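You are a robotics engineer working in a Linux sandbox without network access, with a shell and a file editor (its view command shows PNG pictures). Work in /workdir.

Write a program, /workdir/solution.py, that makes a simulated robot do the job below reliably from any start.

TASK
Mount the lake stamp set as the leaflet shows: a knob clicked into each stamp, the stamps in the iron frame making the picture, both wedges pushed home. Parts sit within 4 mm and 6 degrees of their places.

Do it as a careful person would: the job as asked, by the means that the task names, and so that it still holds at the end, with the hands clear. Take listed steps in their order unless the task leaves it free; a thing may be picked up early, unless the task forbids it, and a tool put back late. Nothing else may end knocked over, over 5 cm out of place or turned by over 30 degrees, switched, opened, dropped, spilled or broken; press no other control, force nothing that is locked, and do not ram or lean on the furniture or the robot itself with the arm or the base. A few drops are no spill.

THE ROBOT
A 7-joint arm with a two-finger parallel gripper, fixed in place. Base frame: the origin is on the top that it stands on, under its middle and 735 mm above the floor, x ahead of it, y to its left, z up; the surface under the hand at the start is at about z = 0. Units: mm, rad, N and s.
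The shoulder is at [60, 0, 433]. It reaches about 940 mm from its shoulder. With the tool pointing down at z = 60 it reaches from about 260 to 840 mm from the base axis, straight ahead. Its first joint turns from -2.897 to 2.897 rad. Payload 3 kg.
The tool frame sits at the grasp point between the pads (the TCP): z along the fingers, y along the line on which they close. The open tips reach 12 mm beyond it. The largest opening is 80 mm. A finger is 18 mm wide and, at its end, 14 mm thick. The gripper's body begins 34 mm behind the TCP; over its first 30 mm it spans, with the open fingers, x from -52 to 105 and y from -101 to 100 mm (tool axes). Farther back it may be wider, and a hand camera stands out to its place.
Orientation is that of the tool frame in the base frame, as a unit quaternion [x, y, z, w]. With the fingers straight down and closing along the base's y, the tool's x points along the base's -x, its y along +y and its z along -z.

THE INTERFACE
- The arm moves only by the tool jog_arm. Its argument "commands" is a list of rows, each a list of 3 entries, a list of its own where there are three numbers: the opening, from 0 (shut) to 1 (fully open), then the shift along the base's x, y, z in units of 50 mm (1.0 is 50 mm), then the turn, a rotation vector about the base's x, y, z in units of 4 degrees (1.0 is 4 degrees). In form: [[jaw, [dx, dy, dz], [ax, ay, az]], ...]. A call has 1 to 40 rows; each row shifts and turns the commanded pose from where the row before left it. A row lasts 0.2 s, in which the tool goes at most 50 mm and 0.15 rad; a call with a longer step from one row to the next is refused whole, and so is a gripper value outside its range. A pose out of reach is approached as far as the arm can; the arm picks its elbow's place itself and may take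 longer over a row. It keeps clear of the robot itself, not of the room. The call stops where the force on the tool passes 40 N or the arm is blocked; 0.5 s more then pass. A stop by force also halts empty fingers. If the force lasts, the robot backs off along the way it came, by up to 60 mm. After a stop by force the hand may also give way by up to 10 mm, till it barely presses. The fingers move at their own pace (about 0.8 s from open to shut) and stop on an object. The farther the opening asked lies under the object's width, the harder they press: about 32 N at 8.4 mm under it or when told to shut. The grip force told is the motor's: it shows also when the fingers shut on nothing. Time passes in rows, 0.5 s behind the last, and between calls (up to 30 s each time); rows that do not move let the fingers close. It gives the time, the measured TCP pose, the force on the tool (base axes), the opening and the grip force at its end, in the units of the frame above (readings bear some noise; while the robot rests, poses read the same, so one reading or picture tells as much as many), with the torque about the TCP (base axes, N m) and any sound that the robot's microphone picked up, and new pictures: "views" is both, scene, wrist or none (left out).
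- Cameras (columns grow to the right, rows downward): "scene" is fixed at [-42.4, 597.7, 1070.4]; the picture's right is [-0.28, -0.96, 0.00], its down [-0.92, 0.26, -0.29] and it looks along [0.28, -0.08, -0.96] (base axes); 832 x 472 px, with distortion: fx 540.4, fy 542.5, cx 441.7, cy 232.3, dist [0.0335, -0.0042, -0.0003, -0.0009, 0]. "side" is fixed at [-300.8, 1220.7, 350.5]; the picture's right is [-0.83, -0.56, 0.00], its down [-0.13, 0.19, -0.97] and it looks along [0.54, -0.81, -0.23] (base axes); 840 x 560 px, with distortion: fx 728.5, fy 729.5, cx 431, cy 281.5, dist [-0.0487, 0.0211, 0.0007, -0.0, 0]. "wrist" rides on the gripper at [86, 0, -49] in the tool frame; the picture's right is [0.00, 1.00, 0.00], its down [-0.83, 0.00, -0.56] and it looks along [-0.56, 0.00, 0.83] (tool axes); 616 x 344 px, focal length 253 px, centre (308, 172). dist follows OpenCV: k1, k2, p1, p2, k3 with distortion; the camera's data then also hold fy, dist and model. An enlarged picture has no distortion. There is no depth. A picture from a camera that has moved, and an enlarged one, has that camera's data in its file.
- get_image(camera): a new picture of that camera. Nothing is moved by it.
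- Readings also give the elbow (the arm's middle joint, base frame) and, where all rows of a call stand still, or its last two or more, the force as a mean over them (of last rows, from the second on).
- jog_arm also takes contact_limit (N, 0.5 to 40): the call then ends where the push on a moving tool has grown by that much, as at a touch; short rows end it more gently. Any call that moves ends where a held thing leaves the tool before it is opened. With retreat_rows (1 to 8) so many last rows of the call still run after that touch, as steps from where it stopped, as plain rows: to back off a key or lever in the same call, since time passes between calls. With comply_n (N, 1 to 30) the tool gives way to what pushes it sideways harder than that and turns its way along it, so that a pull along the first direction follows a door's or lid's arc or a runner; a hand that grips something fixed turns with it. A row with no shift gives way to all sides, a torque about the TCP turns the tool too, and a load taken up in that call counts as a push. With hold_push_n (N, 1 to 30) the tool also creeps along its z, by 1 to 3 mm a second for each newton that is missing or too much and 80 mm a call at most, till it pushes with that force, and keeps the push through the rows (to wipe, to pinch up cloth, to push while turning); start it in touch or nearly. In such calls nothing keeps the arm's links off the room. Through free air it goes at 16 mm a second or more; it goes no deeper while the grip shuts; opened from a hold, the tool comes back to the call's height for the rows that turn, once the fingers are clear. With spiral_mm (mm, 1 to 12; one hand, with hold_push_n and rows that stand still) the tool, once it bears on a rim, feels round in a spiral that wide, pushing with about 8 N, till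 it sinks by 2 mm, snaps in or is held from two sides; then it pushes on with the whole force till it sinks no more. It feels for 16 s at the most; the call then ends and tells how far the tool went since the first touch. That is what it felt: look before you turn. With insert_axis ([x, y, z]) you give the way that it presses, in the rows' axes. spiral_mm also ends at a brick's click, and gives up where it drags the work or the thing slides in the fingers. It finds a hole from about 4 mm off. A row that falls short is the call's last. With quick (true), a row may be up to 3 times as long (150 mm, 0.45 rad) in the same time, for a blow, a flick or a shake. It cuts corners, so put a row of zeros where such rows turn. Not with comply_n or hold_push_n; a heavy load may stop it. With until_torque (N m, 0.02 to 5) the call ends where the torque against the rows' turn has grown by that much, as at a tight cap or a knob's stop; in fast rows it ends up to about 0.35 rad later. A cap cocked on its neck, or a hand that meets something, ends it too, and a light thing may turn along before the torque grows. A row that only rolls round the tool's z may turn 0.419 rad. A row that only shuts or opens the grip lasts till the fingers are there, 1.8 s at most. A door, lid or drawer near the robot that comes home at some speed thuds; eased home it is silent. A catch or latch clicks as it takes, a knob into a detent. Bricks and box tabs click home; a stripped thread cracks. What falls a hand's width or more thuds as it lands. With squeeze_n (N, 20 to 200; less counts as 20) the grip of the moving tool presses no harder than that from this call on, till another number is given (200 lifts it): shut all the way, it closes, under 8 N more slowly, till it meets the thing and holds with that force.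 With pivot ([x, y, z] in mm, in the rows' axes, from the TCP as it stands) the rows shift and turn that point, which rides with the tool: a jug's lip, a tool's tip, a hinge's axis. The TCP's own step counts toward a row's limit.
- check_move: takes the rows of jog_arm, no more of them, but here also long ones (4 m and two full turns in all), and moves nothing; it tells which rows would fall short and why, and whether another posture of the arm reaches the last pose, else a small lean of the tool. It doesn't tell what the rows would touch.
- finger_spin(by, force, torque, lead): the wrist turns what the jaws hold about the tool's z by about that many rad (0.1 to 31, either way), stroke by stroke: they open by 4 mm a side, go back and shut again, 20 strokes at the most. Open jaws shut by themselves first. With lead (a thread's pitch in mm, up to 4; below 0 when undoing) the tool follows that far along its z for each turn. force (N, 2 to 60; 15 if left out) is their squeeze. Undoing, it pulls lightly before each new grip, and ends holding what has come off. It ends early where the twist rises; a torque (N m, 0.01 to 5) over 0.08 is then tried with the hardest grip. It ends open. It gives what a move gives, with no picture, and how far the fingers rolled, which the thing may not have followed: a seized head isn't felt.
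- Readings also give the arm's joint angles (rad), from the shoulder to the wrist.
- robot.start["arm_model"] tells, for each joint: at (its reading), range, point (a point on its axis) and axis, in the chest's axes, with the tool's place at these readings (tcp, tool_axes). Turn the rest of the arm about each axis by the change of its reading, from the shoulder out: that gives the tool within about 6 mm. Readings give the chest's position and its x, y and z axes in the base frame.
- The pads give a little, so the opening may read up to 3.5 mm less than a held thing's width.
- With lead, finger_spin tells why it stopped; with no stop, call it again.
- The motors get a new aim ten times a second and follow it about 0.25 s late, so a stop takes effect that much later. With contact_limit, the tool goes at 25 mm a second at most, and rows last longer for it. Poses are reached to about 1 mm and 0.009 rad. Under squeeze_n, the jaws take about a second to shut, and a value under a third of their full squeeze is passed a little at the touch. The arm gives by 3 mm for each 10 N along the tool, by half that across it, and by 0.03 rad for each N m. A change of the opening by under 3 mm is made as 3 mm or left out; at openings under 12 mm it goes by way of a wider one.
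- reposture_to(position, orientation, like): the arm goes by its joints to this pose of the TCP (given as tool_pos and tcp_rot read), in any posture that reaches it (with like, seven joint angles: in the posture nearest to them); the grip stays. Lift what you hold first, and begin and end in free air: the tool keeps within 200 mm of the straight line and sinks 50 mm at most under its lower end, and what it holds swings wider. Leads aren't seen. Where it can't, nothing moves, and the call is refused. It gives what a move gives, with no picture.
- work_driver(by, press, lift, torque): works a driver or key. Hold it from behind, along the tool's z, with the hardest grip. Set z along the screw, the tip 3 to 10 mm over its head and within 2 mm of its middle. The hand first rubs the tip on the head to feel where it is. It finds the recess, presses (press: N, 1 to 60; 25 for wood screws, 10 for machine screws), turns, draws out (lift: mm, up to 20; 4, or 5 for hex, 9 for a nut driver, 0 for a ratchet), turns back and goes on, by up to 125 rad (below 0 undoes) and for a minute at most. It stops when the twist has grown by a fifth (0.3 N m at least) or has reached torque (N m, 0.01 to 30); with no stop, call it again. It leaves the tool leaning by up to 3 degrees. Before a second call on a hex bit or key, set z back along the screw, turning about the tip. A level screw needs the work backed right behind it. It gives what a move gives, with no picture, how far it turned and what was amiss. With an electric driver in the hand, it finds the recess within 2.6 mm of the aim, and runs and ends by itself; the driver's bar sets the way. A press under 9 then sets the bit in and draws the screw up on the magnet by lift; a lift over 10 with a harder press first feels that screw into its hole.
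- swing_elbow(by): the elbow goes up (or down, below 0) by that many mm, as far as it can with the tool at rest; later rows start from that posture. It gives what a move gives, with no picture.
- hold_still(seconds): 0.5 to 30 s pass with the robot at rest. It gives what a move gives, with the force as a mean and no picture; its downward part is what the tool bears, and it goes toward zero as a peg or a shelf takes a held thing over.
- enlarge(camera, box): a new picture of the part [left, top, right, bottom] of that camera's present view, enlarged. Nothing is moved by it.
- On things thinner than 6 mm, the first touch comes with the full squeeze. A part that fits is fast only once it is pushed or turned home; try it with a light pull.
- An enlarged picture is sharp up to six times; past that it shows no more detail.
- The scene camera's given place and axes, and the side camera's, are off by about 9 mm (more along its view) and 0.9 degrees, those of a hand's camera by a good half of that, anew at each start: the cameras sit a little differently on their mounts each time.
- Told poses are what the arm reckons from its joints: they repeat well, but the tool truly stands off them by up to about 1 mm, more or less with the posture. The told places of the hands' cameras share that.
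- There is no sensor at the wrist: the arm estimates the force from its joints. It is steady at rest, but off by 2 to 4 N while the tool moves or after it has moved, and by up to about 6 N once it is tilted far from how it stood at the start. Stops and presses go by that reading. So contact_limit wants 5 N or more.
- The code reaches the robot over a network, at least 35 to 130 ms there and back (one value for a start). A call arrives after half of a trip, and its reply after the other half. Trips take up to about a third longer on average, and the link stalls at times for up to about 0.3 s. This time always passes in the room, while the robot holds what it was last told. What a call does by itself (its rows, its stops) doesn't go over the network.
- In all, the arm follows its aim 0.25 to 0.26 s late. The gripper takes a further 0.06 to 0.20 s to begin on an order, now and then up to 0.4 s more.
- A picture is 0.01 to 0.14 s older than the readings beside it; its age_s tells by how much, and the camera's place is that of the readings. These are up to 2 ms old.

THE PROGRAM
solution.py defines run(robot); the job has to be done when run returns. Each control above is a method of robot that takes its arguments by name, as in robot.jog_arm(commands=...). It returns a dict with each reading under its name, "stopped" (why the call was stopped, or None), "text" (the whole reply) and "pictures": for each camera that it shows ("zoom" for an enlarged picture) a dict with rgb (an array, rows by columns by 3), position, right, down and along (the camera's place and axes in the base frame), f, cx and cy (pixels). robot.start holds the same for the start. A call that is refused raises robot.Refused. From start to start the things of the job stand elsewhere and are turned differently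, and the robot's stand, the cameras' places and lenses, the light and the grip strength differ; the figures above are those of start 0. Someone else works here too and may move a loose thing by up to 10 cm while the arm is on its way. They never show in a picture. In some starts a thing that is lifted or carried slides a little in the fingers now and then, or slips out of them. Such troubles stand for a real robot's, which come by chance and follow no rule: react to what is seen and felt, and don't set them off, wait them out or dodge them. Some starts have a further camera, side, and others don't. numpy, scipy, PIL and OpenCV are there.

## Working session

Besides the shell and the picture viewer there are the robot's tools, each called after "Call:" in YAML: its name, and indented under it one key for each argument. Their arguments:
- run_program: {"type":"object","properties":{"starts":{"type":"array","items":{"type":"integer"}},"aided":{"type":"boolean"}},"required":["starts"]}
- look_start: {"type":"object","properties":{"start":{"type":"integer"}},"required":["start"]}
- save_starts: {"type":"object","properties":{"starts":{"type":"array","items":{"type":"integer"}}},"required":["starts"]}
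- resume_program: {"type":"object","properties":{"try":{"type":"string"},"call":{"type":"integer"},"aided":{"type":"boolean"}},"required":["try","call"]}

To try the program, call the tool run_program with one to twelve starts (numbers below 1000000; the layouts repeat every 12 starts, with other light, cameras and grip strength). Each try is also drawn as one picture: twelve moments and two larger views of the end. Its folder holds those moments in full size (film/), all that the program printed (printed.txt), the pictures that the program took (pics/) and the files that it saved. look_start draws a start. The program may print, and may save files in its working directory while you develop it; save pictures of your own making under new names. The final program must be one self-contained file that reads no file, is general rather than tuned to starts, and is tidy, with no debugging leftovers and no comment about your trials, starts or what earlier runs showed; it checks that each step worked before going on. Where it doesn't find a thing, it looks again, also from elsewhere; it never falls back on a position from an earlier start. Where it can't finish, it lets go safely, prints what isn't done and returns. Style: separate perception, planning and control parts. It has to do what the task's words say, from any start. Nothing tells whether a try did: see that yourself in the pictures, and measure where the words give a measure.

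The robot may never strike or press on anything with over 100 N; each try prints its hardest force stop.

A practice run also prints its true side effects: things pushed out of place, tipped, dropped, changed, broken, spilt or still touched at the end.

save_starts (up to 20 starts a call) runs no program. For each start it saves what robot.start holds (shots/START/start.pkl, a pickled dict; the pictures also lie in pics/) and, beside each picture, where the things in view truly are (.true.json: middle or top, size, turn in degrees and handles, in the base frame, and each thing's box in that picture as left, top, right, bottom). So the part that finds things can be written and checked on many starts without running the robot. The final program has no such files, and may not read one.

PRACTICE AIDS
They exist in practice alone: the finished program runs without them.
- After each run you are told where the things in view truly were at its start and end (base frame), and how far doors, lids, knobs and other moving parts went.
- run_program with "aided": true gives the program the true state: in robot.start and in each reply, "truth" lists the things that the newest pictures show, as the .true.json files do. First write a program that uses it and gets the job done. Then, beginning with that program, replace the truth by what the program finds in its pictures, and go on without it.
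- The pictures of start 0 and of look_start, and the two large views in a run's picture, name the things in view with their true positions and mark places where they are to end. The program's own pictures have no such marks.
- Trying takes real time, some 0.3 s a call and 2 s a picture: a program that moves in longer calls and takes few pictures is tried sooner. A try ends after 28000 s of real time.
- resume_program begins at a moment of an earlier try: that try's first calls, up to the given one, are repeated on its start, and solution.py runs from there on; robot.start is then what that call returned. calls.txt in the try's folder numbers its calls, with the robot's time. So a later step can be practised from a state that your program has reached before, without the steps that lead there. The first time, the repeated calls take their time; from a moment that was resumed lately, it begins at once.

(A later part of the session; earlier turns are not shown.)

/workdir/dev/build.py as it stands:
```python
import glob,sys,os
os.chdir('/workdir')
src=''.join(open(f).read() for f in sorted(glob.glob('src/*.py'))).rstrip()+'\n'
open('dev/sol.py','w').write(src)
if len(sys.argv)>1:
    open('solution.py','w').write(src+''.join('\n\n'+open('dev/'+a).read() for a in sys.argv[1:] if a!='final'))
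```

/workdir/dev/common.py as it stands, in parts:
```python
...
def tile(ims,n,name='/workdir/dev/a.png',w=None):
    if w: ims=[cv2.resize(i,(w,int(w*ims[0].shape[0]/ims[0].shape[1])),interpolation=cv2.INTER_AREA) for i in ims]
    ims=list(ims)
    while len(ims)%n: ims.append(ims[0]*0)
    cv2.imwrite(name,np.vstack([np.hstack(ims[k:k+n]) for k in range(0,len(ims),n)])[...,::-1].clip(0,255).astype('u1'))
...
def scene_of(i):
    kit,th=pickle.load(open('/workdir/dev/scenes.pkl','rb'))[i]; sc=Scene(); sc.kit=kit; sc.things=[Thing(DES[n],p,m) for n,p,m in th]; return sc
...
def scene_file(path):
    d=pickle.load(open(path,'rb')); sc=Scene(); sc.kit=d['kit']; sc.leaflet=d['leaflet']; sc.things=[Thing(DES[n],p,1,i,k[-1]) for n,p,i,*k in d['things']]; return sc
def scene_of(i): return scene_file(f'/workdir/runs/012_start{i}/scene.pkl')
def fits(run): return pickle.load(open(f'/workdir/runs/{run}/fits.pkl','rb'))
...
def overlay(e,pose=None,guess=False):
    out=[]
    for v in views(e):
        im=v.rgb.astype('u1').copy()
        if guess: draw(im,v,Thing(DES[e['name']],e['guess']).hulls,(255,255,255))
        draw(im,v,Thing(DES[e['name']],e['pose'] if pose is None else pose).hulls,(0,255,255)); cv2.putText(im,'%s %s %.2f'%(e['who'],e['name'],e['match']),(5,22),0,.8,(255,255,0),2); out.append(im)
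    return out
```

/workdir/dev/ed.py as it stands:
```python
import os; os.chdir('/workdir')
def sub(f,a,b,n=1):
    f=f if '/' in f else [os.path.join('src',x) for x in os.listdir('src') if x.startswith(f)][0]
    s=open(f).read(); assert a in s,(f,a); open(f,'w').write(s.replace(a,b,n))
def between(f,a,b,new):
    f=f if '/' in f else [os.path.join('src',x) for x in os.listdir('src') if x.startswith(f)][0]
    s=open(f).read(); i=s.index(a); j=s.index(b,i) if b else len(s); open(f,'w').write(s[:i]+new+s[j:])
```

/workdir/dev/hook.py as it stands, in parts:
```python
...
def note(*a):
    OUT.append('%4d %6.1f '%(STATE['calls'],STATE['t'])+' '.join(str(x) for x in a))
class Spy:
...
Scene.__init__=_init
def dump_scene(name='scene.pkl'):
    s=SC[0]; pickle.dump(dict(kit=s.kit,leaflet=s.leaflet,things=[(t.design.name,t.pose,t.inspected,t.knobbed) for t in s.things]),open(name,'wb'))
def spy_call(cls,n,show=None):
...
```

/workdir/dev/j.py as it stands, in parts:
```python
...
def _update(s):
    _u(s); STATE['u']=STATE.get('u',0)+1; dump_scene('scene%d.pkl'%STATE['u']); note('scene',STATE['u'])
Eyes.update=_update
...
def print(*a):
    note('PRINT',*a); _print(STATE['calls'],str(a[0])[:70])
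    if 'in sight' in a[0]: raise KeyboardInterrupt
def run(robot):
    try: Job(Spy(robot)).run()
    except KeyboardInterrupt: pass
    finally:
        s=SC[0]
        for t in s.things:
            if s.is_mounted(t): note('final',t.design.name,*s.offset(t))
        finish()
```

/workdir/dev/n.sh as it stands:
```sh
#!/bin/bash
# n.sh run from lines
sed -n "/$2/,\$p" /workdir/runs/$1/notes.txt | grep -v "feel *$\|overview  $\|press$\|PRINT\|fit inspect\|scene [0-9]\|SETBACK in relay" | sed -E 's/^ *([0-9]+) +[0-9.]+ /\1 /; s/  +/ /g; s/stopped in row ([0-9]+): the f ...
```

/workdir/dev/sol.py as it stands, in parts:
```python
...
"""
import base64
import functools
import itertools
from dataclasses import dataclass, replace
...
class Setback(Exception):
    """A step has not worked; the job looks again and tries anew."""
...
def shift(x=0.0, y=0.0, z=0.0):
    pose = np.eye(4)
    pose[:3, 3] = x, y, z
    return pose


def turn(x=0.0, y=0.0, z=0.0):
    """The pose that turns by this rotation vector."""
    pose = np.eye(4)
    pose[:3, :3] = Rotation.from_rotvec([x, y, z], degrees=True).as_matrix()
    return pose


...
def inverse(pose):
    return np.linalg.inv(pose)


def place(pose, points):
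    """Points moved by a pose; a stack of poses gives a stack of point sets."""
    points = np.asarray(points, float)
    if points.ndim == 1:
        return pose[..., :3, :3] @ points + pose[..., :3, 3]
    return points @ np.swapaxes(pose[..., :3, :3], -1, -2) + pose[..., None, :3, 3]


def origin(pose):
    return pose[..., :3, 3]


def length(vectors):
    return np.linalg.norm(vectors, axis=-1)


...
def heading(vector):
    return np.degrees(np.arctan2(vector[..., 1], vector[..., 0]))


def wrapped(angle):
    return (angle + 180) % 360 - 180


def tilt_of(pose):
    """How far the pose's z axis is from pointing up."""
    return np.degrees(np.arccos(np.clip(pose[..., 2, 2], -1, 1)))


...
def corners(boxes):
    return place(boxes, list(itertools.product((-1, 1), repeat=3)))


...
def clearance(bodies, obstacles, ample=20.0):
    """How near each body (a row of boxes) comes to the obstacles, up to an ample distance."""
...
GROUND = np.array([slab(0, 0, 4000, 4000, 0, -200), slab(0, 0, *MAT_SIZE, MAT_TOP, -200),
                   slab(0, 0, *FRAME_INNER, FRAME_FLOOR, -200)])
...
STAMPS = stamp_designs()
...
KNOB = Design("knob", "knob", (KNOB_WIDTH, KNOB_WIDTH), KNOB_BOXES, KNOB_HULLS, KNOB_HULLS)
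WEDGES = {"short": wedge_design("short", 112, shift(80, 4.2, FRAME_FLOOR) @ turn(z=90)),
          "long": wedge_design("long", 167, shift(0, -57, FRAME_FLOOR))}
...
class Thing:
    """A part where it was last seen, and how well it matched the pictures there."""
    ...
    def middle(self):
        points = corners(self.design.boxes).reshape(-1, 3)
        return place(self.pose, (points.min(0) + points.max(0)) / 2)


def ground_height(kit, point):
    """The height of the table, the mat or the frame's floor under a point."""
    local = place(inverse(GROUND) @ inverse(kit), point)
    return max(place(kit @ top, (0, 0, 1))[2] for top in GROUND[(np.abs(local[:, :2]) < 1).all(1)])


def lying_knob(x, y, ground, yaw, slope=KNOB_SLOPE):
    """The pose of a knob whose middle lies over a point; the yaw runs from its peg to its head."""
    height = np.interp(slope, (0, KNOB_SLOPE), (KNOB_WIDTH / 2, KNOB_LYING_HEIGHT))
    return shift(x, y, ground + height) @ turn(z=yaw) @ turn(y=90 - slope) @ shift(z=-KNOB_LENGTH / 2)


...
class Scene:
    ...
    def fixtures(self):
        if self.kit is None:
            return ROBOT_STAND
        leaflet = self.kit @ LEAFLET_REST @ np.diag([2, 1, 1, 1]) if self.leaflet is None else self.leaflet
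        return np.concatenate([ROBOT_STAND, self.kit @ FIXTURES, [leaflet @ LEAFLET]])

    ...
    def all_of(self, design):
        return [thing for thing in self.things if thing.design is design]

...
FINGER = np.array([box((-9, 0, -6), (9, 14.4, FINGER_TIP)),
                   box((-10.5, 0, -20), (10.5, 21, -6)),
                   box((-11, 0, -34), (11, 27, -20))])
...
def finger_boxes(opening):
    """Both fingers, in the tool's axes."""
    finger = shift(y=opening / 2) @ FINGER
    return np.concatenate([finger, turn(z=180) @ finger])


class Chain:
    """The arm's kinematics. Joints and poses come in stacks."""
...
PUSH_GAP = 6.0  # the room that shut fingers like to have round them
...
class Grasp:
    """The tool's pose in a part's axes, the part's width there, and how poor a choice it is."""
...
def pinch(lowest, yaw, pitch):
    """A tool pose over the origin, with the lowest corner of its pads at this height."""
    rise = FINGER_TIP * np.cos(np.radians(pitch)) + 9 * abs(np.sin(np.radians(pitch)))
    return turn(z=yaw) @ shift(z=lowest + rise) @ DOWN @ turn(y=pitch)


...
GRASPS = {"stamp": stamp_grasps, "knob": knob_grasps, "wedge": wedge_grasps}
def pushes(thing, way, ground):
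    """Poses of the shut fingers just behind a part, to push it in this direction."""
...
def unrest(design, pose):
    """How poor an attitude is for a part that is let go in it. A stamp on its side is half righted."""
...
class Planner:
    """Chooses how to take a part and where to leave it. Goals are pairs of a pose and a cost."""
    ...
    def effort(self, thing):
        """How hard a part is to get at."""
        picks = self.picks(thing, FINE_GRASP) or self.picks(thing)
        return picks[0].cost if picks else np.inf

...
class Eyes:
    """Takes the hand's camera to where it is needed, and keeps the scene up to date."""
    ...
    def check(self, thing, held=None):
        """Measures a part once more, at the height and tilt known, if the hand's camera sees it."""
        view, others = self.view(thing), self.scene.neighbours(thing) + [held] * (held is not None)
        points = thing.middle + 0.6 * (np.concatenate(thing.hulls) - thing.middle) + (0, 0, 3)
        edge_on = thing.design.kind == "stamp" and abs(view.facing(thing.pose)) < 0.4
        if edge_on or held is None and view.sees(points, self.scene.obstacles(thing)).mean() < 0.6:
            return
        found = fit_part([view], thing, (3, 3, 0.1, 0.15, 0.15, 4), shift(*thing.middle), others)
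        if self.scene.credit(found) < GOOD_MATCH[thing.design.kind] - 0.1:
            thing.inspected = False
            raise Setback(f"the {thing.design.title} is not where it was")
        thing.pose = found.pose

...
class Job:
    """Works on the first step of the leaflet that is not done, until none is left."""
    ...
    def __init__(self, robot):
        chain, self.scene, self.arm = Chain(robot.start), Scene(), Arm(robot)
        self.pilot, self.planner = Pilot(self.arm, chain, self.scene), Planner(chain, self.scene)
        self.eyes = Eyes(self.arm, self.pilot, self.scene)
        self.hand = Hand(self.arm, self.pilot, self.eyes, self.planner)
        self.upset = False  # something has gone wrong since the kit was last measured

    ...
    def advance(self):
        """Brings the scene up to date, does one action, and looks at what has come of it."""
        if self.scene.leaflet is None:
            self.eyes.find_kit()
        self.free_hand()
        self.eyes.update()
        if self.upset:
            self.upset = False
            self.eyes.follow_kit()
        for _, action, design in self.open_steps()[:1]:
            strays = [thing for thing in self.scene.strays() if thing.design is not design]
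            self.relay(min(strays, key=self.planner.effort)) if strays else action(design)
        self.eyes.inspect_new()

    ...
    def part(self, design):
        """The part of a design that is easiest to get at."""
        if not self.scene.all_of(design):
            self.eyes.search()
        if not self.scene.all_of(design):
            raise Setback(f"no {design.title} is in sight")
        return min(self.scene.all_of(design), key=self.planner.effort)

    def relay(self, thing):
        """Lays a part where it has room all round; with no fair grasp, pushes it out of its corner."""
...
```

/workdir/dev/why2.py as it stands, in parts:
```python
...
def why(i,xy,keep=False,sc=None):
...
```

```bash
cd /workdir; ls runs/023_start3 | head -50; cat dev/common.py; cat dev/why2.py dev/d2.py dev/plan.py; grep -n "=====" runs/023_start3/notes.txt | sed -n 30,45p
```

```text
calls.txt
end.pkl
film
film.png
fits.pkl
notes.txt
pics
printed.txt
scene1.pkl
scene10.pkl
scene11.pkl
scene12.pkl
scene13.pkl
scene14.pkl
scene15.pkl
scene16.pkl
scene17.pkl
scene18.pkl
scene19.pkl
scene2.pkl
scene20.pkl
scene21.pkl
scene22.pkl
scene23.pkl
scene24.pkl
scene25.pkl
scene26.pkl
scene27.pkl
scene28.pkl
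scene29.pkl
scene3.pkl
scene30.pkl
scene31.pkl
scene32.pkl
scene33.pkl
scene34.pkl
scene35.pkl
scene36.pkl
scene37.pkl
scene38.pkl
scene39.pkl
scene4.pkl
scene40.pkl
scene41.pkl
scene42.pkl
scene43.pkl
scene44.pkl
scene45.pkl
scene46.pkl
scene47.pkl
import sys,pickle,glob,json,time
from sol import *
np.set_printoptions(precision=2,suppress=True,linewidth=170)
def start(i): return pickle.load(open(f'/workdir/shots/{i}/start.pkl','rb'))
def truth(i):
    seen={}
    for f in glob.glob(f'/workdir/shots/{i}/pics/*.true.json'):
        for t in json.load(open(f))['things']: seen[(t['name'],tuple(t['centre']))]=t
    return list(seen.values())
def true_kit(i):
    w=[t for t in truth(i%12) if t['name']=='long wedge'][0]
    return shift(*w['centre'][:2])@turn(z=w['yaw'])@shift(0,122)
def draw(im,view,solids,col=(255,0,255),k=1):
    for s in solids:
        h=cv2.convexHull(view.project(s).astype('f4')); cv2.polylines(im,[np.round(((h+.5)*k-.5)*16).astype('i4')],True,col,1,cv2.LINE_AA,4)
def tile(ims,n,name='/workdir/dev/a.png',w=None):
    if w: ims=[cv2.resize(i,(w,int(w*ims[0].shape[0]/ims[0].shape[1])),interpolation=cv2.INTER_AREA) for i in ims]
    ims=list(ims)
    while len(ims)%n: ims.append(ims[0]*0)
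    cv2.imwrite(name,np.vstack([np.hstack(ims[k:k+n]) for k in range(0,len(ims),n)])[...,::-1].clip(0,255).astype('u1'))
RUNS={0:'010_start0',6:'010_start6',**{i:f'011_start{i}' for i in (13,14,15,16,17,19,20,21,22,23)}}
def log(i): return pickle.load(open(f'/workdir/runs/{RUNS[i]}/log.pkl','rb'))
DES={**STAMPS,**WEDGES,'knob':KNOB}
def scene_of(i):
    kit,th=pickle.load(open('/workdir/dev/scenes.pkl','rb'))[i]; sc=Scene(); sc.kit=kit; sc.things=[Thing(DES[n],p,m) for n,p,m in th]; return sc
def wire(im,v,b,col=(255,0,255),k=1):
    c=corners(b)
    for i in range(8):
        for j in range(i):
            if bin(i^j).count('1')==1:
                p=np.linspace(c[i],c[j],60); ok=((p-origin(v.pose))@v.pose[:3,2])>20; u=v.project(p)[ok]
                if len(u)>1: cv2.polylines(im,[np.round(((u+.5)*k-.5)*16).clip(-1e6,1e6).astype('i4')],False,col,1,cv2.LINE_AA,4)
def scene_file(path):
    d=pickle.load(open(path,'rb')); sc=Scene(); sc.kit=d['kit']; sc.leaflet=d['leaflet']; sc.things=[Thing(DES[n],p,1,i,k[-1]) for n,p,i,*k in d['things']]; return sc
def scene_of(i): return scene_file(f'/workdir/runs/012_start{i}/scene.pkl')
def fits(run): return pickle.load(open(f'/workdir/runs/{run}/fits.pkl','rb'))
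def views(e): return [View(dict(v,rgb=cv2.imdecode(v['jpg'],1)),v['pose'],v['screens'].astype(float)) for v in e['views']]
def others(e): return [Thing(DES[n],p) for n,p in e['others']]
def overlay(e,pose=None,guess=False):
    out=[]
    for v in views(e):
        im=v.rgb.astype('u1').copy()
        if guess: draw(im,v,Thing(DES[e['name']],e['guess']).hulls,(255,255,255))
        draw(im,v,Thing(DES[e['name']],e['pose'] if pose is None else pose).hulls,(0,255,255)); cv2.putText(im,'%s %s %.2f'%(e['who'],e['name'],e['match']),(5,22),0,.8,(255,255,0),2); out.append(im)
    return out
from common import *
import collections
NAMES=['st0','st1','st2','st3']+['wall']*4+['rackR','rackL','standS','standL','room','leaflet']
def why(i,xy,keep=False,sc=None):
    sc=sc or scene_of(i); pl=Planner(Chain(start(i)),sc); ik=inverse(sc.kit)
    for k in sc.all_of(KNOB):
        if abs(tilt_of(k.pose)-82)<6: k.pose=lying_knob(*k.middle[:2],ground_height(sc.kit,k.middle),heading(k.pose[:3,2]))
    t=min(sc.all_of(KNOB),key=lambda k:length(place(ik,k.middle)[:2]-xy))
    sc.things=[t]+[o for o in sc.things if o is not t and (o.design.kind=='wedge' or keep and o.design is KNOB)]
    G=knob_grasps(t); tools=np.array([t.pose@g.hold for g in G]); ob=sc.obstacles(t)
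    F=tools[:,None]@np.array([finger_boxes(g.width+3.5) for g in G]); H=tools[:,None]@HAND
    f=clearance(F,ob,1)>.7; h=clearance(H,ob,1)>.7; g=(clearance(F,sc.kit@GROUND,1)>.3)&(clearance(H,sc.kit@GROUND,1)>.3); q,s=pl.chain.solve(tools); r=np.isfinite(s)
    P=pl.picks(t)
    print(i,place(ik,t.middle).round(1),'yaw',heading((ik@t.pose)[:3,2]).round(),len(G),'f',f.sum(),'h',h.sum(),'g',g.sum(),'ik',r.sum(),'fg',(f&g).sum(),'fh',(f&h).sum(),'fgh',(f&g&h).sum(),'+ik',(f&g&h&r).sum(),'picks',len(P),[len(pl.puts(t,p.grasp,pl.spare_goals(t,p.grasp))) for p in P[:3]])
    c=collections.Counter()
    for j in np.flatnonzero(f&g&r):
        for a,hb in enumerate(H[j]):
            d=gaps(np.repeat(hb[None],len(ob),0),ob)
            for b in np.flatnonzero(d<.7): c[a,NAMES[b] if b<len(NAMES) else int(b)]+=1
    print('   ',c.most_common(6))
if __name__=='__main__':
    why(14,(247,181)); why(15,(256,108)); why(16,(-228,96),1); why(16,(-272,91),1)
from common import *
for i,xy,keep in ((14,(247,181),0),(15,(256,108),0),(16,(-228,96),1),(16,(-272,91),1),(20,(-251,216),0),(21,(-359,62),0),(22,(238,159),0),(14,(118,164),0),(0,(259,93),0),(14,(-191,151),0)):
    sc=scene_of(i); pl=Planner(Chain(start(i)),sc); ik=inverse(sc.kit)
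    for k in sc.all_of(KNOB):
        if abs(tilt_of(k.pose)-82)<6: k.pose=lying_knob(*k.middle[:2],ground_height(sc.kit,k.middle),heading(k.pose[:3,2]))
    t=min(sc.all_of(KNOB),key=lambda k:length(place(ik,k.middle)[:2]-xy))
    sc.things=[t]+[o for o in sc.things if o is not t and (o.design.kind=='wedge' or keep and o.design is KNOB)]
    t0=time.time(); s=pl.shove(t); print(i,xy,s and (place(ik,origin(s[0].tool)).round(),place(ik,origin(s[1].tool)).round(),round(180-tilt_of(s[0].tool)),round(s[0].cost,1),s[0].opening),round(time.time()-t0))
from common import *
for i in [int(a) for a in sys.argv[1:]] or (0,13,14,15,16,17,6,19,20,21,22,23):
    sc=scene_of(i); pl=Planner(Chain(start(i)),sc); out=[]; t0=time.time()
    for k in sc.all_of(KNOB):
        if abs(tilt_of(k.pose)-82)<6: k.pose=lying_knob(*k.middle[:2],ground_height(sc.kit,k.middle),heading(k.pose[:3,2]))
    for _,row in STAMP_ROWS:
        for n in row:
            t=sc.all_of(STAMPS[n])[0]; g=pl.stamp_goals(t.design); d=pl.direct_pick(t,g); p=d or pl.relay_pick(t)
            out.append('' if d else n[:4]+('%.0f'%p.cost if p else 'NONE'))
            t.pose=sc.kit@t.design.home
        for n in row:
            if not sc.all_of(KNOB): continue
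            k=min(sc.all_of(KNOB),key=pl.effort); d=pl.direct_pick(k,pl.rack_goals(k)); p=d or pl.relay_pick(k)
            ask=lambda p:np.degrees(np.arcsin(abs(p.tool[:3,1]@k.pose[:3,2])))
            out.append('D' if d else ('r%.0f/%.0f/%.0f'%(p.cost,ask(p),p.grasp.width) if p else 'NONE'+str(place(inverse(sc.kit),k.middle)[:2].round()))); sc.forget(k); sc.all_of(STAMPS[n])[0].knobbed=True
    print(i,' '.join(o for o in out if o),[len(pl.picks(sc.all_of(w)[0],2)) for w in WEDGES.values()],round(time.time()-t0),flush=True)
505: 919 1706.5 ===== shore knob
527: 953 1776.3 ===== bay knob
532: 953 1776.3 ===== bay knob
540: 966 1806.9 ===== bay knob
548: 979 1839.0 ===== bay knob
556: 992 1871.3 ===== bay knob
564:1005 1903.7 ===== bay knob
572:1018 1935.3 ===== bay knob
580:1031 1967.2 ===== bay knob
588:1044 1999.1 ===== bay knob
596:1057 2031.4 ===== bay knob
604:1070 2063.4 ===== bay knob
612:1083 2092.8 ===== bay knob
620:1096 2122.1 ===== bay knob
628:1109 2151.4 ===== bay knob
636:1122 2180.2 ===== bay knob
```

View /workdir/runs/023_start3/film.png

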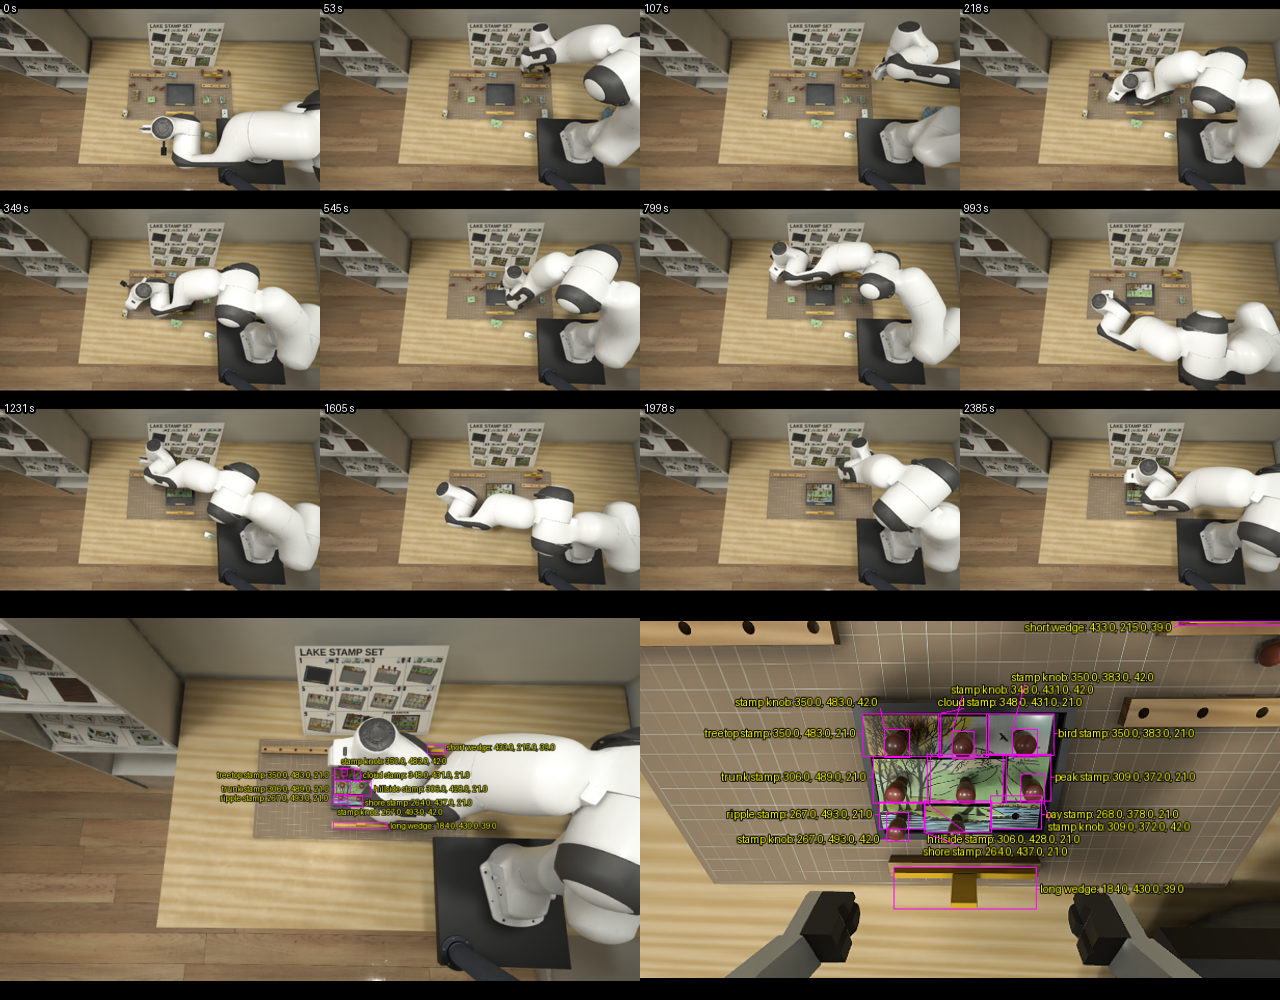

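```bash
cd /workdir; sed -n 525,548p runs/023_start3/notes.txt | cut -c1-170; cd dev; cat > t.py <<'E'
from why2 import *
sc=scene_file('/workdir/runs/023_start3/end.pkl')
for t in sc.all_of(KNOB): print(place(inverse(sc.kit),t.middle), tilt_of(t.pose), heading((inverse(sc.kit)@t.pose)[:3,2]))
print(sc.kit, place(inverse(sc.kit),origin(sc.leaflet)))
why(3,(250,100),1,sc)
e=[e for e in fits('023_start3') if e['name']=='knob'][-1]
tile(overlay(e),2)
E
python3 t.py
```

```text
 950 1772.0   ! jog_arm None heard snap f [-0.5, -2.5, 12.2] w 15.9 at [ -7.  -39.5  57.1]
 951 1773.1    press -> True z 57.2 f [-0.1 -2.3  5.4]
 953 1776.3 ===== bay knob
 953 1776.3 scene 31
 953 1776.3 relay knob
 953 1776.3   SETBACK in relay the hand cannot get at the knob
 953 1776.3 PRINT bay knob: the hand cannot get at the knob
 953 1776.3 ===== bay knob
 959 1790.7   fit inspect knob m0.88 at [256.  109.4  13.5] tilt 78.9 moved [0.3 0.1 0.1] 4.4 #96
 959 1790.7   accept True knob m0.87 at [256.1 109.4  13.4] tilt 81
 959 1790.7 scene 32
 966 1806.9   follow (array([-0.1,  0.5,  0. ]), np.float64(-0.12))
 966 1806.9 relay knob
 966 1806.9   SETBACK in relay the hand cannot get at the knob
 966 1806.9 PRINT bay knob: the hand cannot get at the knob
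 966 1806.9 ===== bay knob
 972 1823.3   fit inspect knob m0.88 at [255.9 109.5  13.2] tilt 80.2 moved [ 0.1  0.1 -0.2] 3.0 #97
 972 1823.3   accept True knob m0.88 at [256.  109.4  13.4] tilt 81
 972 1823.3 scene 33
 979 1839.0   follow (array([-0.1,  0.6,  0. ]), np.float64(-0.04))
 979 1839.0 relay knob
 979 1839.0   SETBACK in relay the hand cannot get at the knob
 979 1839.0 PRINT bay knob: the hand cannot get at the knob
 979 1839.0 ===== bay knob
[256.23 109.27  13.4 ] 80.99943060401694 -163.698708687165
[[ -0.01   1.     0.   305.6 ]
 [ -1.    -0.01   0.   430.26]
 [  0.     0.     1.     0.84]
 [  0.     0.     0.     1.  ]] [  0.04 188.92   0.  ]
3 [256.2 109.3  13.4] yaw -164.0 3282 f 0 h 994 g 2916 ik 2910 fg 0 fh 0 fgh 0 +ik 0 picks 0 []
    []
```

View /workdir/dev/a.png

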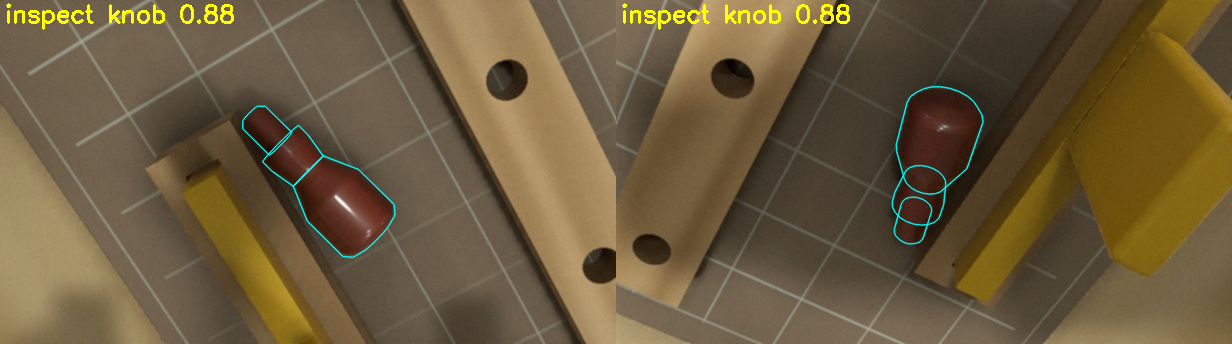

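```bash
cd /workdir/dev; cat > _e.py <<'E'
from ed import *
between('44','def pushes(','def unrest(','''def pushes(thing, way, ground):
    """Poses of the shut fingers just behind a part, to push it in this direction. The highest
    of them pass over a rack, and still roll a knob away from it."""
    axes = shift(*thing.middle[:2], ground) @ turn(z=way)
    points = place(inverse(axes), np.concatenate(thing.hulls))
    points = np.concatenate([points, points * (1, 0.4, 1)] if thing.design is not KNOB else [points])
    found = []
    for yaw, pitch, lowest in itertools.product(range(0, 360, 30), (-30, -15, 0, 15, 30), (2, 8, 13.2)):
        tool = pinch(lowest, yaw, pitch)
        tips = corners(tool @ finger_boxes(0)[::len(FINGER)]).reshape(-1, 3)
        tips = tips[tips[:, 2] < points[:, 2].max() + 1]
        for aside in (0, -6, 6, -12, 12) if len(tips) else ():
            beside = np.maximum(tips[:, 1].min() + aside - points[:, 1], points[:, 1] - tips[:, 1].max() - aside)
            if (points[beside < -3, 2] > lowest + 2).any():
                start = axes @ shift(points[beside < 4, 0].min() - tips[:, 0].max() - 3, aside) @ tool
                cost = abs(wrapped(4 * yaw)) / 120 + abs(pitch) / 30 + abs(aside) / 8 + lowest / 6
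                found.append(Grasp(inverse(thing.pose) @ start, -PUSH_GAP, cost))
    return found


''')
between('44','    def shove(self',None,'''    def slides(self, thing):
        """The straight ways on which a part can be pushed, best first: the cost of the grasps at
        the end, the direction and the shifts along it. Loose knobs are pushed along."""
        grasps, found = [grasp for grasp in GRASPS[thing.design.kind](thing) if grasp.cost < 4.5], []
        firm = [other.boxes for other in self.scene.things if other is not thing and other.design is not KNOB]
        solids = (np.concatenate([self.scene.fixtures(), *firm]), self.scene.kit @ GROUND)
        for way, span in itertools.product(heading(self.scene.kit[:3, 0]) + np.arange(0, 360, 15), (20, 45, 80)):
            path = np.array([shift(*place(turn(z=way), (part, 0, 0))) for part in range(0, span + 1, 5)])
            rooms = [clearance(path[:, None] @ thing.boxes, solid, 0.0) for solid in solids]
            if all(room.min() > room[0] - 1.5 for room in rooms):
                picks = self.reaches(thing, [(grasp, path[-1] @ thing.pose, grasp.cost) for grasp in grasps], (7,))
                found.append((min([14 - span / 25] + [pick.cost for pick in picks]) + span / 60, way, path))
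        return sorted(found, key=lambda slide: slide[0])

    def shove(self, thing):
        """Where the shut fingers start and end to push a part to a place of easier grasps, if any."""
        best, least = None, np.inf
        for cost, way, path in self.slides(thing):
            if cost > least - 1.5:
                break
            stages, options = [], pushes(thing, way, ground_height(self.scene.kit, thing.middle))
            for step in path[[0, *range(len(path) - 1, 1, -4)]]:
                reaches = self.reaches(thing, [(push, step @ thing.pose, push.cost) for push in options], (PUSH_GAP,))
                stages.append({id(reach.grasp): reach for reach in reaches})
                options = [reach.grasp for reach in reaches]
            for push in options:
                worst = cost + max(stage[id(push)].cost for stage in stages)
                if worst < least:
                    best, least = (stages[0][id(push)], stages[1][id(push)]), worst
        return best
''')
E
python3 _e.py; python3 build.py; cat > d2.py <<'E'
from common import *
def show(pl,t,tag):
    ik=inverse(pl.scene.kit); t0=time.time(); s=pl.shove(t); print(tag,s and (place(ik,origin(s[0].tool)).round(),place(ik,origin(s[1].tool)).round(),round(180-tilt_of(s[0].tool)),round(s[0].cost,1)),round(time.time()-t0),flush=True)
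sc=scene_file('/workdir/runs/023_start3/end.pkl'); show(Planner(Chain(start(3)),sc),sc.all_of(KNOB)[0],'run')
for i,xy,keep in ((14,(247,181),0),(15,(256,108),0),(16,(-228,96),1),(16,(-272,91),1),(20,(-251,216),0),(21,(-359,62),0),(22,(238,159),0),(14,(118,164),0),(0,(259,93),0),(14,(-191,151),0)):
    sc=scene_of(i); pl=Planner(Chain(start(i)),sc); ik=inverse(sc.kit)
    for k in sc.all_of(KNOB):
        if abs(tilt_of(k.pose)-82)<6: k.pose=lying_knob(*k.middle[:2],ground_height(sc.kit,k.middle),heading(k.pose[:3,2]))
    t=min(sc.all_of(KNOB),key=lambda k:length(place(ik,k.middle)[:2]-xy))
    sc.things=[t]+[o for o in sc.things if o is not t and (o.design.kind=='wedge' or keep and o.design is KNOB)]
    show(pl,t,(i,xy,round(heading((ik@t.pose)[:3,2])),round(length(t.middle[:2]))))
E
python3 d2.py
```

```text
run (array([218.,  97.,  20.]), array([298.,  97.,  20.]), 0, np.float64(2.9)) 2
(14, (247, 181), 150, 492) (array([235., 159.,  23.]), array([275., 228.,  23.]), 30, np.float64(5.4)) 3
(15, (256, 108), -164, 448) (array([218.,  96.,  20.]), array([298.,  96.,  20.]), 0, np.float64(2.9)) 2
(16, (-228, 96), 161, 790) (array([-222.,  115.,   33.]), array([-222.,   95.,   33.]), 15, np.float64(4.9)) 14
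(16, (-272, 91), 124, 828) (array([-298.,   85.,   29.]), array([-221.,   65.,   29.]), 30, np.float64(5.0)) 17
(20, (-251, 216), 175, 857) (array([-242.,  226.,   23.]), array([-248.,  207.,   23.]), 30, np.float64(7.2)) 15
(21, (-359, 62), -134, 850) (array([-353.,   99.,   17.]), array([-353.,   19.,   17.]), 30, np.float64(5.0)) 21
(22, (238, 159), -133, 503) (array([202., 159.,  26.]), array([282., 159.,  26.]), 0, np.float64(3.1)) 3
(14, (118, 164), 99, 514) (array([ 91., 158.,  26.]), array([111., 158.,  26.]), 0, np.float64(3.4)) 1
(0, (259, 93), -135, 434) (array([223.,  93.,  20.]), array([303.,  93.,  20.]), 0, np.float64(1.3)) 2
(14, (-191, 151), -10, 692) (array([-151.,  153.,   22.]), array([-228.,  173.,   22.]), 15, np.float64(3.4)) 3
```

```bash
cd /workdir/dev; cat > _e.py <<'E'
from ed import *
sub('80',"""        self.upset = False  # something""","""        self.refusals = collections.Counter()  # how often the hand could not get at each part
        self.upset = False  # something""")
sub('80',"""        return min(self.scene.all_of(design), key=self.planner.effort)
""","""        return self.easiest(self.scene.all_of(design))

    def easiest(self, things):
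        return min(things, key=lambda thing: (self.refusals[thing], self.planner.effort(thing)))
""")
sub('80',"self.relay(min(strays, key=self.planner.effort))","self.relay(self.easiest(strays))")
sub('80',"""            thing.inspected = False
            raise Setback(f"the hand cannot""","""            thing.inspected = False
            self.refusals[thing] += 1
            raise Setback(f"the hand cannot""")
sub('00',"import base64\n","import base64\nimport collections\n")
sub('dev/hook.py',"dict(kit=s.kit,leaflet","dict(camera=EY[0].camera,calls=STATE['calls'],kit=s.kit,leaflet")
sub('dev/hook.py',"def dump_scene(","""EY=[]
_ei=Eyes.__init__
def _einit(s,*a): _ei(s,*a); EY.append(s)
Eyes.__init__=_einit
def dump_scene(""")
sub('dev/j.py',"note('scene',STATE['u'])","note('scene',STATE['u'])")
sub('dev/j.py',"    if 'in sight' in a[0]: raise KeyboardInterrupt","    STATE['same']=STATE.get('same',0)+1 if a==STATE.get('last') else 0; STATE['last']=a\n    if 'in sight' in a[0] or STATE['same']>3: raise KeyboardInterrupt")
sub('dev/j.py',"    try: Job(Spy(robot)).run()","    try: make(Spy(robot)).run()")
sub('dev/j.py',"def run(robot):","make=Job\ndef run(robot):")
E
python3 _e.py; cat > res.sh <<'E'
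#!/bin/bash
# res.sh run scene startnumber : builds a solution that resumes there
cat > /workdir/dev/r.py <<F
def make(robot):
    d=pickle.load(open('/workdir/runs/$1/scene$2.pkl','rb')); first=pickle.load(open('/workdir/shots/$3/start.pkl','rb'))
    now=dict(robot.start); now.pop('pictures',None); robot.start={**first,**now}
    job=Job(robot); sc=job.scene; sc.kit,sc.leaflet,job.eyes.camera=d['kit'],d['leaflet'],d['camera']
    DES={**STAMPS,**WEDGES,'knob':KNOB}; sc.things=[Thing(DES[n],p,1,i,k) for n,p,i,k in d['things']]; STATE['calls']=d['calls']
    return job
F
cd /workdir; python3 dev/build.py hook.py j.py r.py; python3 -c "import pickle;print('call',pickle.load(open('/workdir/runs/$1/scene$2.pkl','rb'))['calls'])"
E
chmod +x res.sh; python3 build.py hook.py j.py; head -3 ../runs/023_start3/calls.txt | cut -c1-200; tail -2 ../runs/023_start3/calls.txt | cut -c1-200
```

```text
1 0.1 s get_image
2 2.7 s jog_arm
3 2.9 s check_move
1213 2381.2 s enlarge
1214 2385.4 s jog_arm
```

Call:
run_program:
  starts: [3]
  aided: true

```text
start 3: the program ran to its end; ended at 2392 s after 1273 calls; force stops 0; side effects: none; picture: runs/024_start3/film.png
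truly, at the start (base frame, mm): treetop stamp middle [294.0, 716.0, 16.0], turned -8.0 degrees; cloud stamp middle [174.0, 775.0, 15.0], turned -12.0 degrees; bird stamp middle [185.0, 150.0, 16.0], turned 180.0 degrees; trunk stamp middle [270.0, 260.0, 16.0], turned -82.0 degrees; hillside stamp middle [118.0, 453.0, 13.0], turned 83.0 degrees; peak stamp middle [265.0, 615.0, 16.0], turned -176.0 degrees; ripple stamp middle [270.0, 160.0, 16.0], turned 180.0 degrees; shore stamp middle [46.0, 247.0, 10.0], turned 73.0 degrees; bay stamp middle [435.0, 481.0, 16.0], turned -103.0 degrees; short wedge middle [433.0, 215.0, 39.0], turned -90.0 degrees; long wedge middle [183.0, 430.0, 39.0], turned -90.0 degrees; stamp knob middle [456.0, 581.0, 13.0], turned -47.0 degrees; stamp knob middle [361.0, 747.0, 13.0], turned 161.0 degrees; stamp knob middle [343.0, 548.0, 13.0], turned 10.0 degrees; stamp knob middle [401.0, 640.0, 13.0], turned -62.0 degrees; stamp knob middle [343.0, 595.0, 13.0], turned -168.0 degrees
truly, at the end (base frame, mm): treetop stamp middle [351.0, 480.0, 21.0], turned -90.0 degrees; cloud stamp middle [351.0, 427.0, 21.0], turned -90.0 degrees; bird stamp middle [350.0, 379.0, 21.0], turned -90.0 degrees; trunk stamp middle [309.0, 487.0, 21.0], turned -89.0 degrees; hillside stamp middle [309.0, 425.0, 21.0], turned -90.0 degrees; peak stamp middle [308.0, 370.0, 21.0], turned -90.0 degrees; ripple stamp middle [269.0, 490.0, 21.0], turned -90.0 degrees; shore stamp middle [268.0, 435.0, 21.0], turned -90.0 degrees; bay stamp middle [270.0, 376.0, 21.0], turned -89.0 degrees; short wedge middle [413.0, 287.0, 10.0], turned -70.0 degrees; long wedge middle [185.0, 427.0, 39.0], turned -90.0 degrees; stamp knob middle [308.0, 370.0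, 42.0], turned -78.0 degrees; stamp knob middle [351.0, 480.0, 42.0], turned 44.0 degrees; stamp knob middle [350.0, 379.0, 42.0], turned -90.0 degrees; stamp knob middle [269.0, 490.0, 42.0], turned 168.0 degrees; stamp knob middle [351.0, 427.0, 42.0], turned 92.0 degrees
406 bird knob: the part has slipped out of the fingers
456 bird knob: the knob has missed its hole
482 putting back: the knob has missed its hole
664 hillside knob: the part has slipped out of the fingers
907 ripple knob: the part has slipped out of the fingers
1051 bay knob: the part has slipped out of the fingers
1079 bay knob: the part has slipped out of the fingers
1107 bay knob: the part has slipped out of the fingers
1168 short wedge: the part has slipped out of the fingers
1186 short wedge: the hand cannot get at the short wedge
1208 short wedge: the fingers have missed the short wedge
1221 short wedge: the hand cannot get at the short wedge
1234 short wedge: the hand cannot get at the short wedge
1247 short wedge: the hand cannot get at the short wedge
1260 short wedge: the hand cannot get at the short wedge
1273 short wedge: the hand cannot get at the short wedge
```

```bash
cd /workdir; dev/n.sh 024_start3 "^1158\|^115[0-9] .*===== short" 60; grep -n "slipped\|left the tool" runs/024_start3/notes.txt | grep "!" | cut -c1-200; ls runs/024_start3/pics | tail -40 | tr '\n' ' '
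```

```text
1158 ===== short wedge
1158 grip short cost 0.8 open 42.0 tilt 1
1162 fit check short m0.86 at [215.2 129.8 37.1] tilt 0.9 moved [ 1.2 -0.6 -0.1] 0.5 err [ 1. -0.5 -1.1] tt 0 #108
1164 feel -> 0.5 f [ 0.5 -1.6 0.4] w 41.8
1165 hold w 27.5 of 28.0
1166 set_wedge 
1168 ! jog_arm stopped in row 9: the held thing left the tool; th f [1.2, -1.3, 0.0] w 0.0 at [142.9 72.2 114.6]
1168 SETBACK in set_wedge the part has slipped out of the fingers
1168 ===== short wedge
1169 search
1179 accept True short m0.82 at [140.2 107.5 15.4] tilt 94 err [-0.2 0.4 -0.8] tt 92
1186 follow (array([-0.2, 0.4, 0. ]), np.float64(-0.07))
1186 relay short
1186 ===== short wedge
1192 accept True short m0.82 at [140.5 107.3 15.6] tilt 92 err [-0.4 0.1 -0.7] tt 92
1199 follow (array([-0.2, 0.3, 0. ]), np.float64(-0.14))
1199 relay short
1199 grip short cost 11.1 open 31.5 tilt 37
1203 fit check short m0.83 at [140.1 107.9 15.6] tilt 92.4 moved [0.6 0.4 0. ] 0.2 err [ 0.2 0.6 -0.6] tt 92 #111
1205 feel -> 0.7 f [ 1.2 -0.9 -0.5] w 31.6
1208 SETBACK in grip the fingers have missed the short wedge
1208 ===== short wedge
1214 accept True short m0.81 at [143. 108.3 8.6] tilt 92 err [-0.4 -0.4 -0.7] tt 90
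1221 follow (array([2.4, 1.6, 0. ]), np.float64(-0.16))
1221 relay short
1221 ===== short wedge
1227 accept True short m0.85 at [140.5 107.2 10.1] tilt 92 err [-0.3 -0.6 0.8] tt 90
1234 follow (array([0.1, 0.1, 0. ]), np.float64(-0.01))
1234 relay short
1234 ===== short wedge
1240 accept True short m0.79 at [140. 107. 8.9] tilt 93 err [-0.5 -0.1 -0.4] tt 90
1247 follow (array([ 0.2, -0.4, 0. ]), np.float64(-0.03))
1247 relay short
1247 ===== short wedge
1253 accept True short m0.79 at [140.3 107.2 8.9] tilt 93 err [-0.3 -0.4 -0.3] tt 90
1260 follow (array([-0.1, 0. , 0. ]), np.float64(0.07))
1260 relay short
1260 ===== short wedge
1266 accept True short m0.79 at [140.2 107.1 9. ] tilt 93 err [-0.4 -0.3 -0.3] tt 90
1273 follow (array([0.2, 0.3, 0. ]), np.float64(0.03))
1273 relay short
1273 final treetop [ 0.7 0.5 -0.1] [ 0.3 0.2 -0. ]
1273 final cloud [ 0.1 0.4 -0.2] [-0. 0.2 0.2]
1273 final bird [ 0.1 1.2 -1. ] [-0.9 -0. -0.3]
1273 final trunk [-0.4 -0.4 -0.8] [0.3 0.5 0.9]
1273 final hillside [ 0.5 -0.3 -0.7] [0.2 0.3 0.2]
1273 final peak [ 0.9 -0.8 -0.7] [ 0.4 0. -0.3]
1273 final ripple [ 0.4 -1.9 -0.6] [-0.2 0.3 0.3]
1273 final shore [ 0.2 -0.4 -0.9] [ 0.3 -0.1 -0.8]
1273 final bay [ 0.8 -0.3 -0.6] [ 0.8 -0.1 0.5]
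186: 406  748.1   ! jog_arm stopped in row 33: the held thing left the tool; t heard None f [-1.7, -2.7, -1.0] w 0.0 at [-148.6   77.4  114.7]
361: 664 1227.1   ! jog_arm stopped in row 15: the held thing left the tool; t heard thud f [0.0, -2.0, -1.7] w 0.0 at [ 24.4  75.5 268.7]
514: 907 1670.0   ! jog_arm stopped in row 5: the held thing left the tool; th heard None f [-0.1, -0.6, -0.8] w 0.0 at [-186.1   80.1   89.9]
612:1051 1987.3   ! jog_arm stopped in row 16: the held thing left the tool; t heard None f [0.3, -1.3, -2.1] w 0.0 at [244.6  21.6  89.7]
628:1079 2039.9   ! jog_arm stopped in row 40: the held thing left the tool; t heard None f [0.2, -1.1, -1.5] w 0.0 at [251.9  35.6 114. ]
644:1107 2095.3   ! jog_arm stopped in row 34: the held thing left the tool; t heard None f [-1.1, -2.5, -1.9] w 0.0 at [200.4   9.8 114.7]
682:1168 2209.0   ! jog_arm stopped in row 9: the held thing left the tool; th heard None f [1.2, -1.3, 0.0] w 0.0 at [142.9  72.2 114.6]
890_zoom.json 890_zoom.png 893_zoom.json 893_zoom.png 897_zoom.json 897_zoom.png 910_zoom.json 910_zoom.png 913_zoom.json 913_zoom.png 917_zoom.json 917_zoom.png 925_zoom.json 925_zoom.png 933_zoom.json 933_zoom.png 936_zoom.json 936_zoom.png 940_zoom.json 940_zoom.png 947_zoom.json 947_zoom.png 955_zoom.json 955_zoom.png 958_zoom.json 958_zoom.png 962_zoom.json 962_zoom.png 974_wrist.json 974_wrist.png 977_zoom.json 977_zoom.png 980_zoom.json 980_zoom.png 984_zoom.json 984_zoom.png 987_zoom.json 987_zoom.png 991_zoom.json 991_zoom.png 
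```

```bash
cd /workdir/dev; cat > t.py <<'E'
from common import *
F=fits('024_start3')
L=[e for e in F if e['name']=='short']
print([(e['who'],round(e['match'],2)) for e in L])
ims=[]
for e in (L[2],L[-1]): ims+=overlay(e)
tile(ims,2)
sc=scene_file('/workdir/runs/024_start3/end.pkl'); w=sc.all_of(WEDGES['short'])[0]; print(inverse(sc.kit)@w.pose)
E
python3 t.py
```

```text
[('inspect', 0.82), ('check', 0.86), ('inspect', 0.36), ('inspect', 0.82), ('check', 0.83), ('inspect', 0.81), ('inspect', 0.85), ('inspect', 0.79), ('inspect', 0.79), ('inspect', 0.78)]
[[  0.94   0.02  -0.34 151.57]
 [  0.34  -0.05   0.94  76.18]
 [ -0.    -1.    -0.05  10.69]
 [  0.     0.     0.     1.  ]]
```

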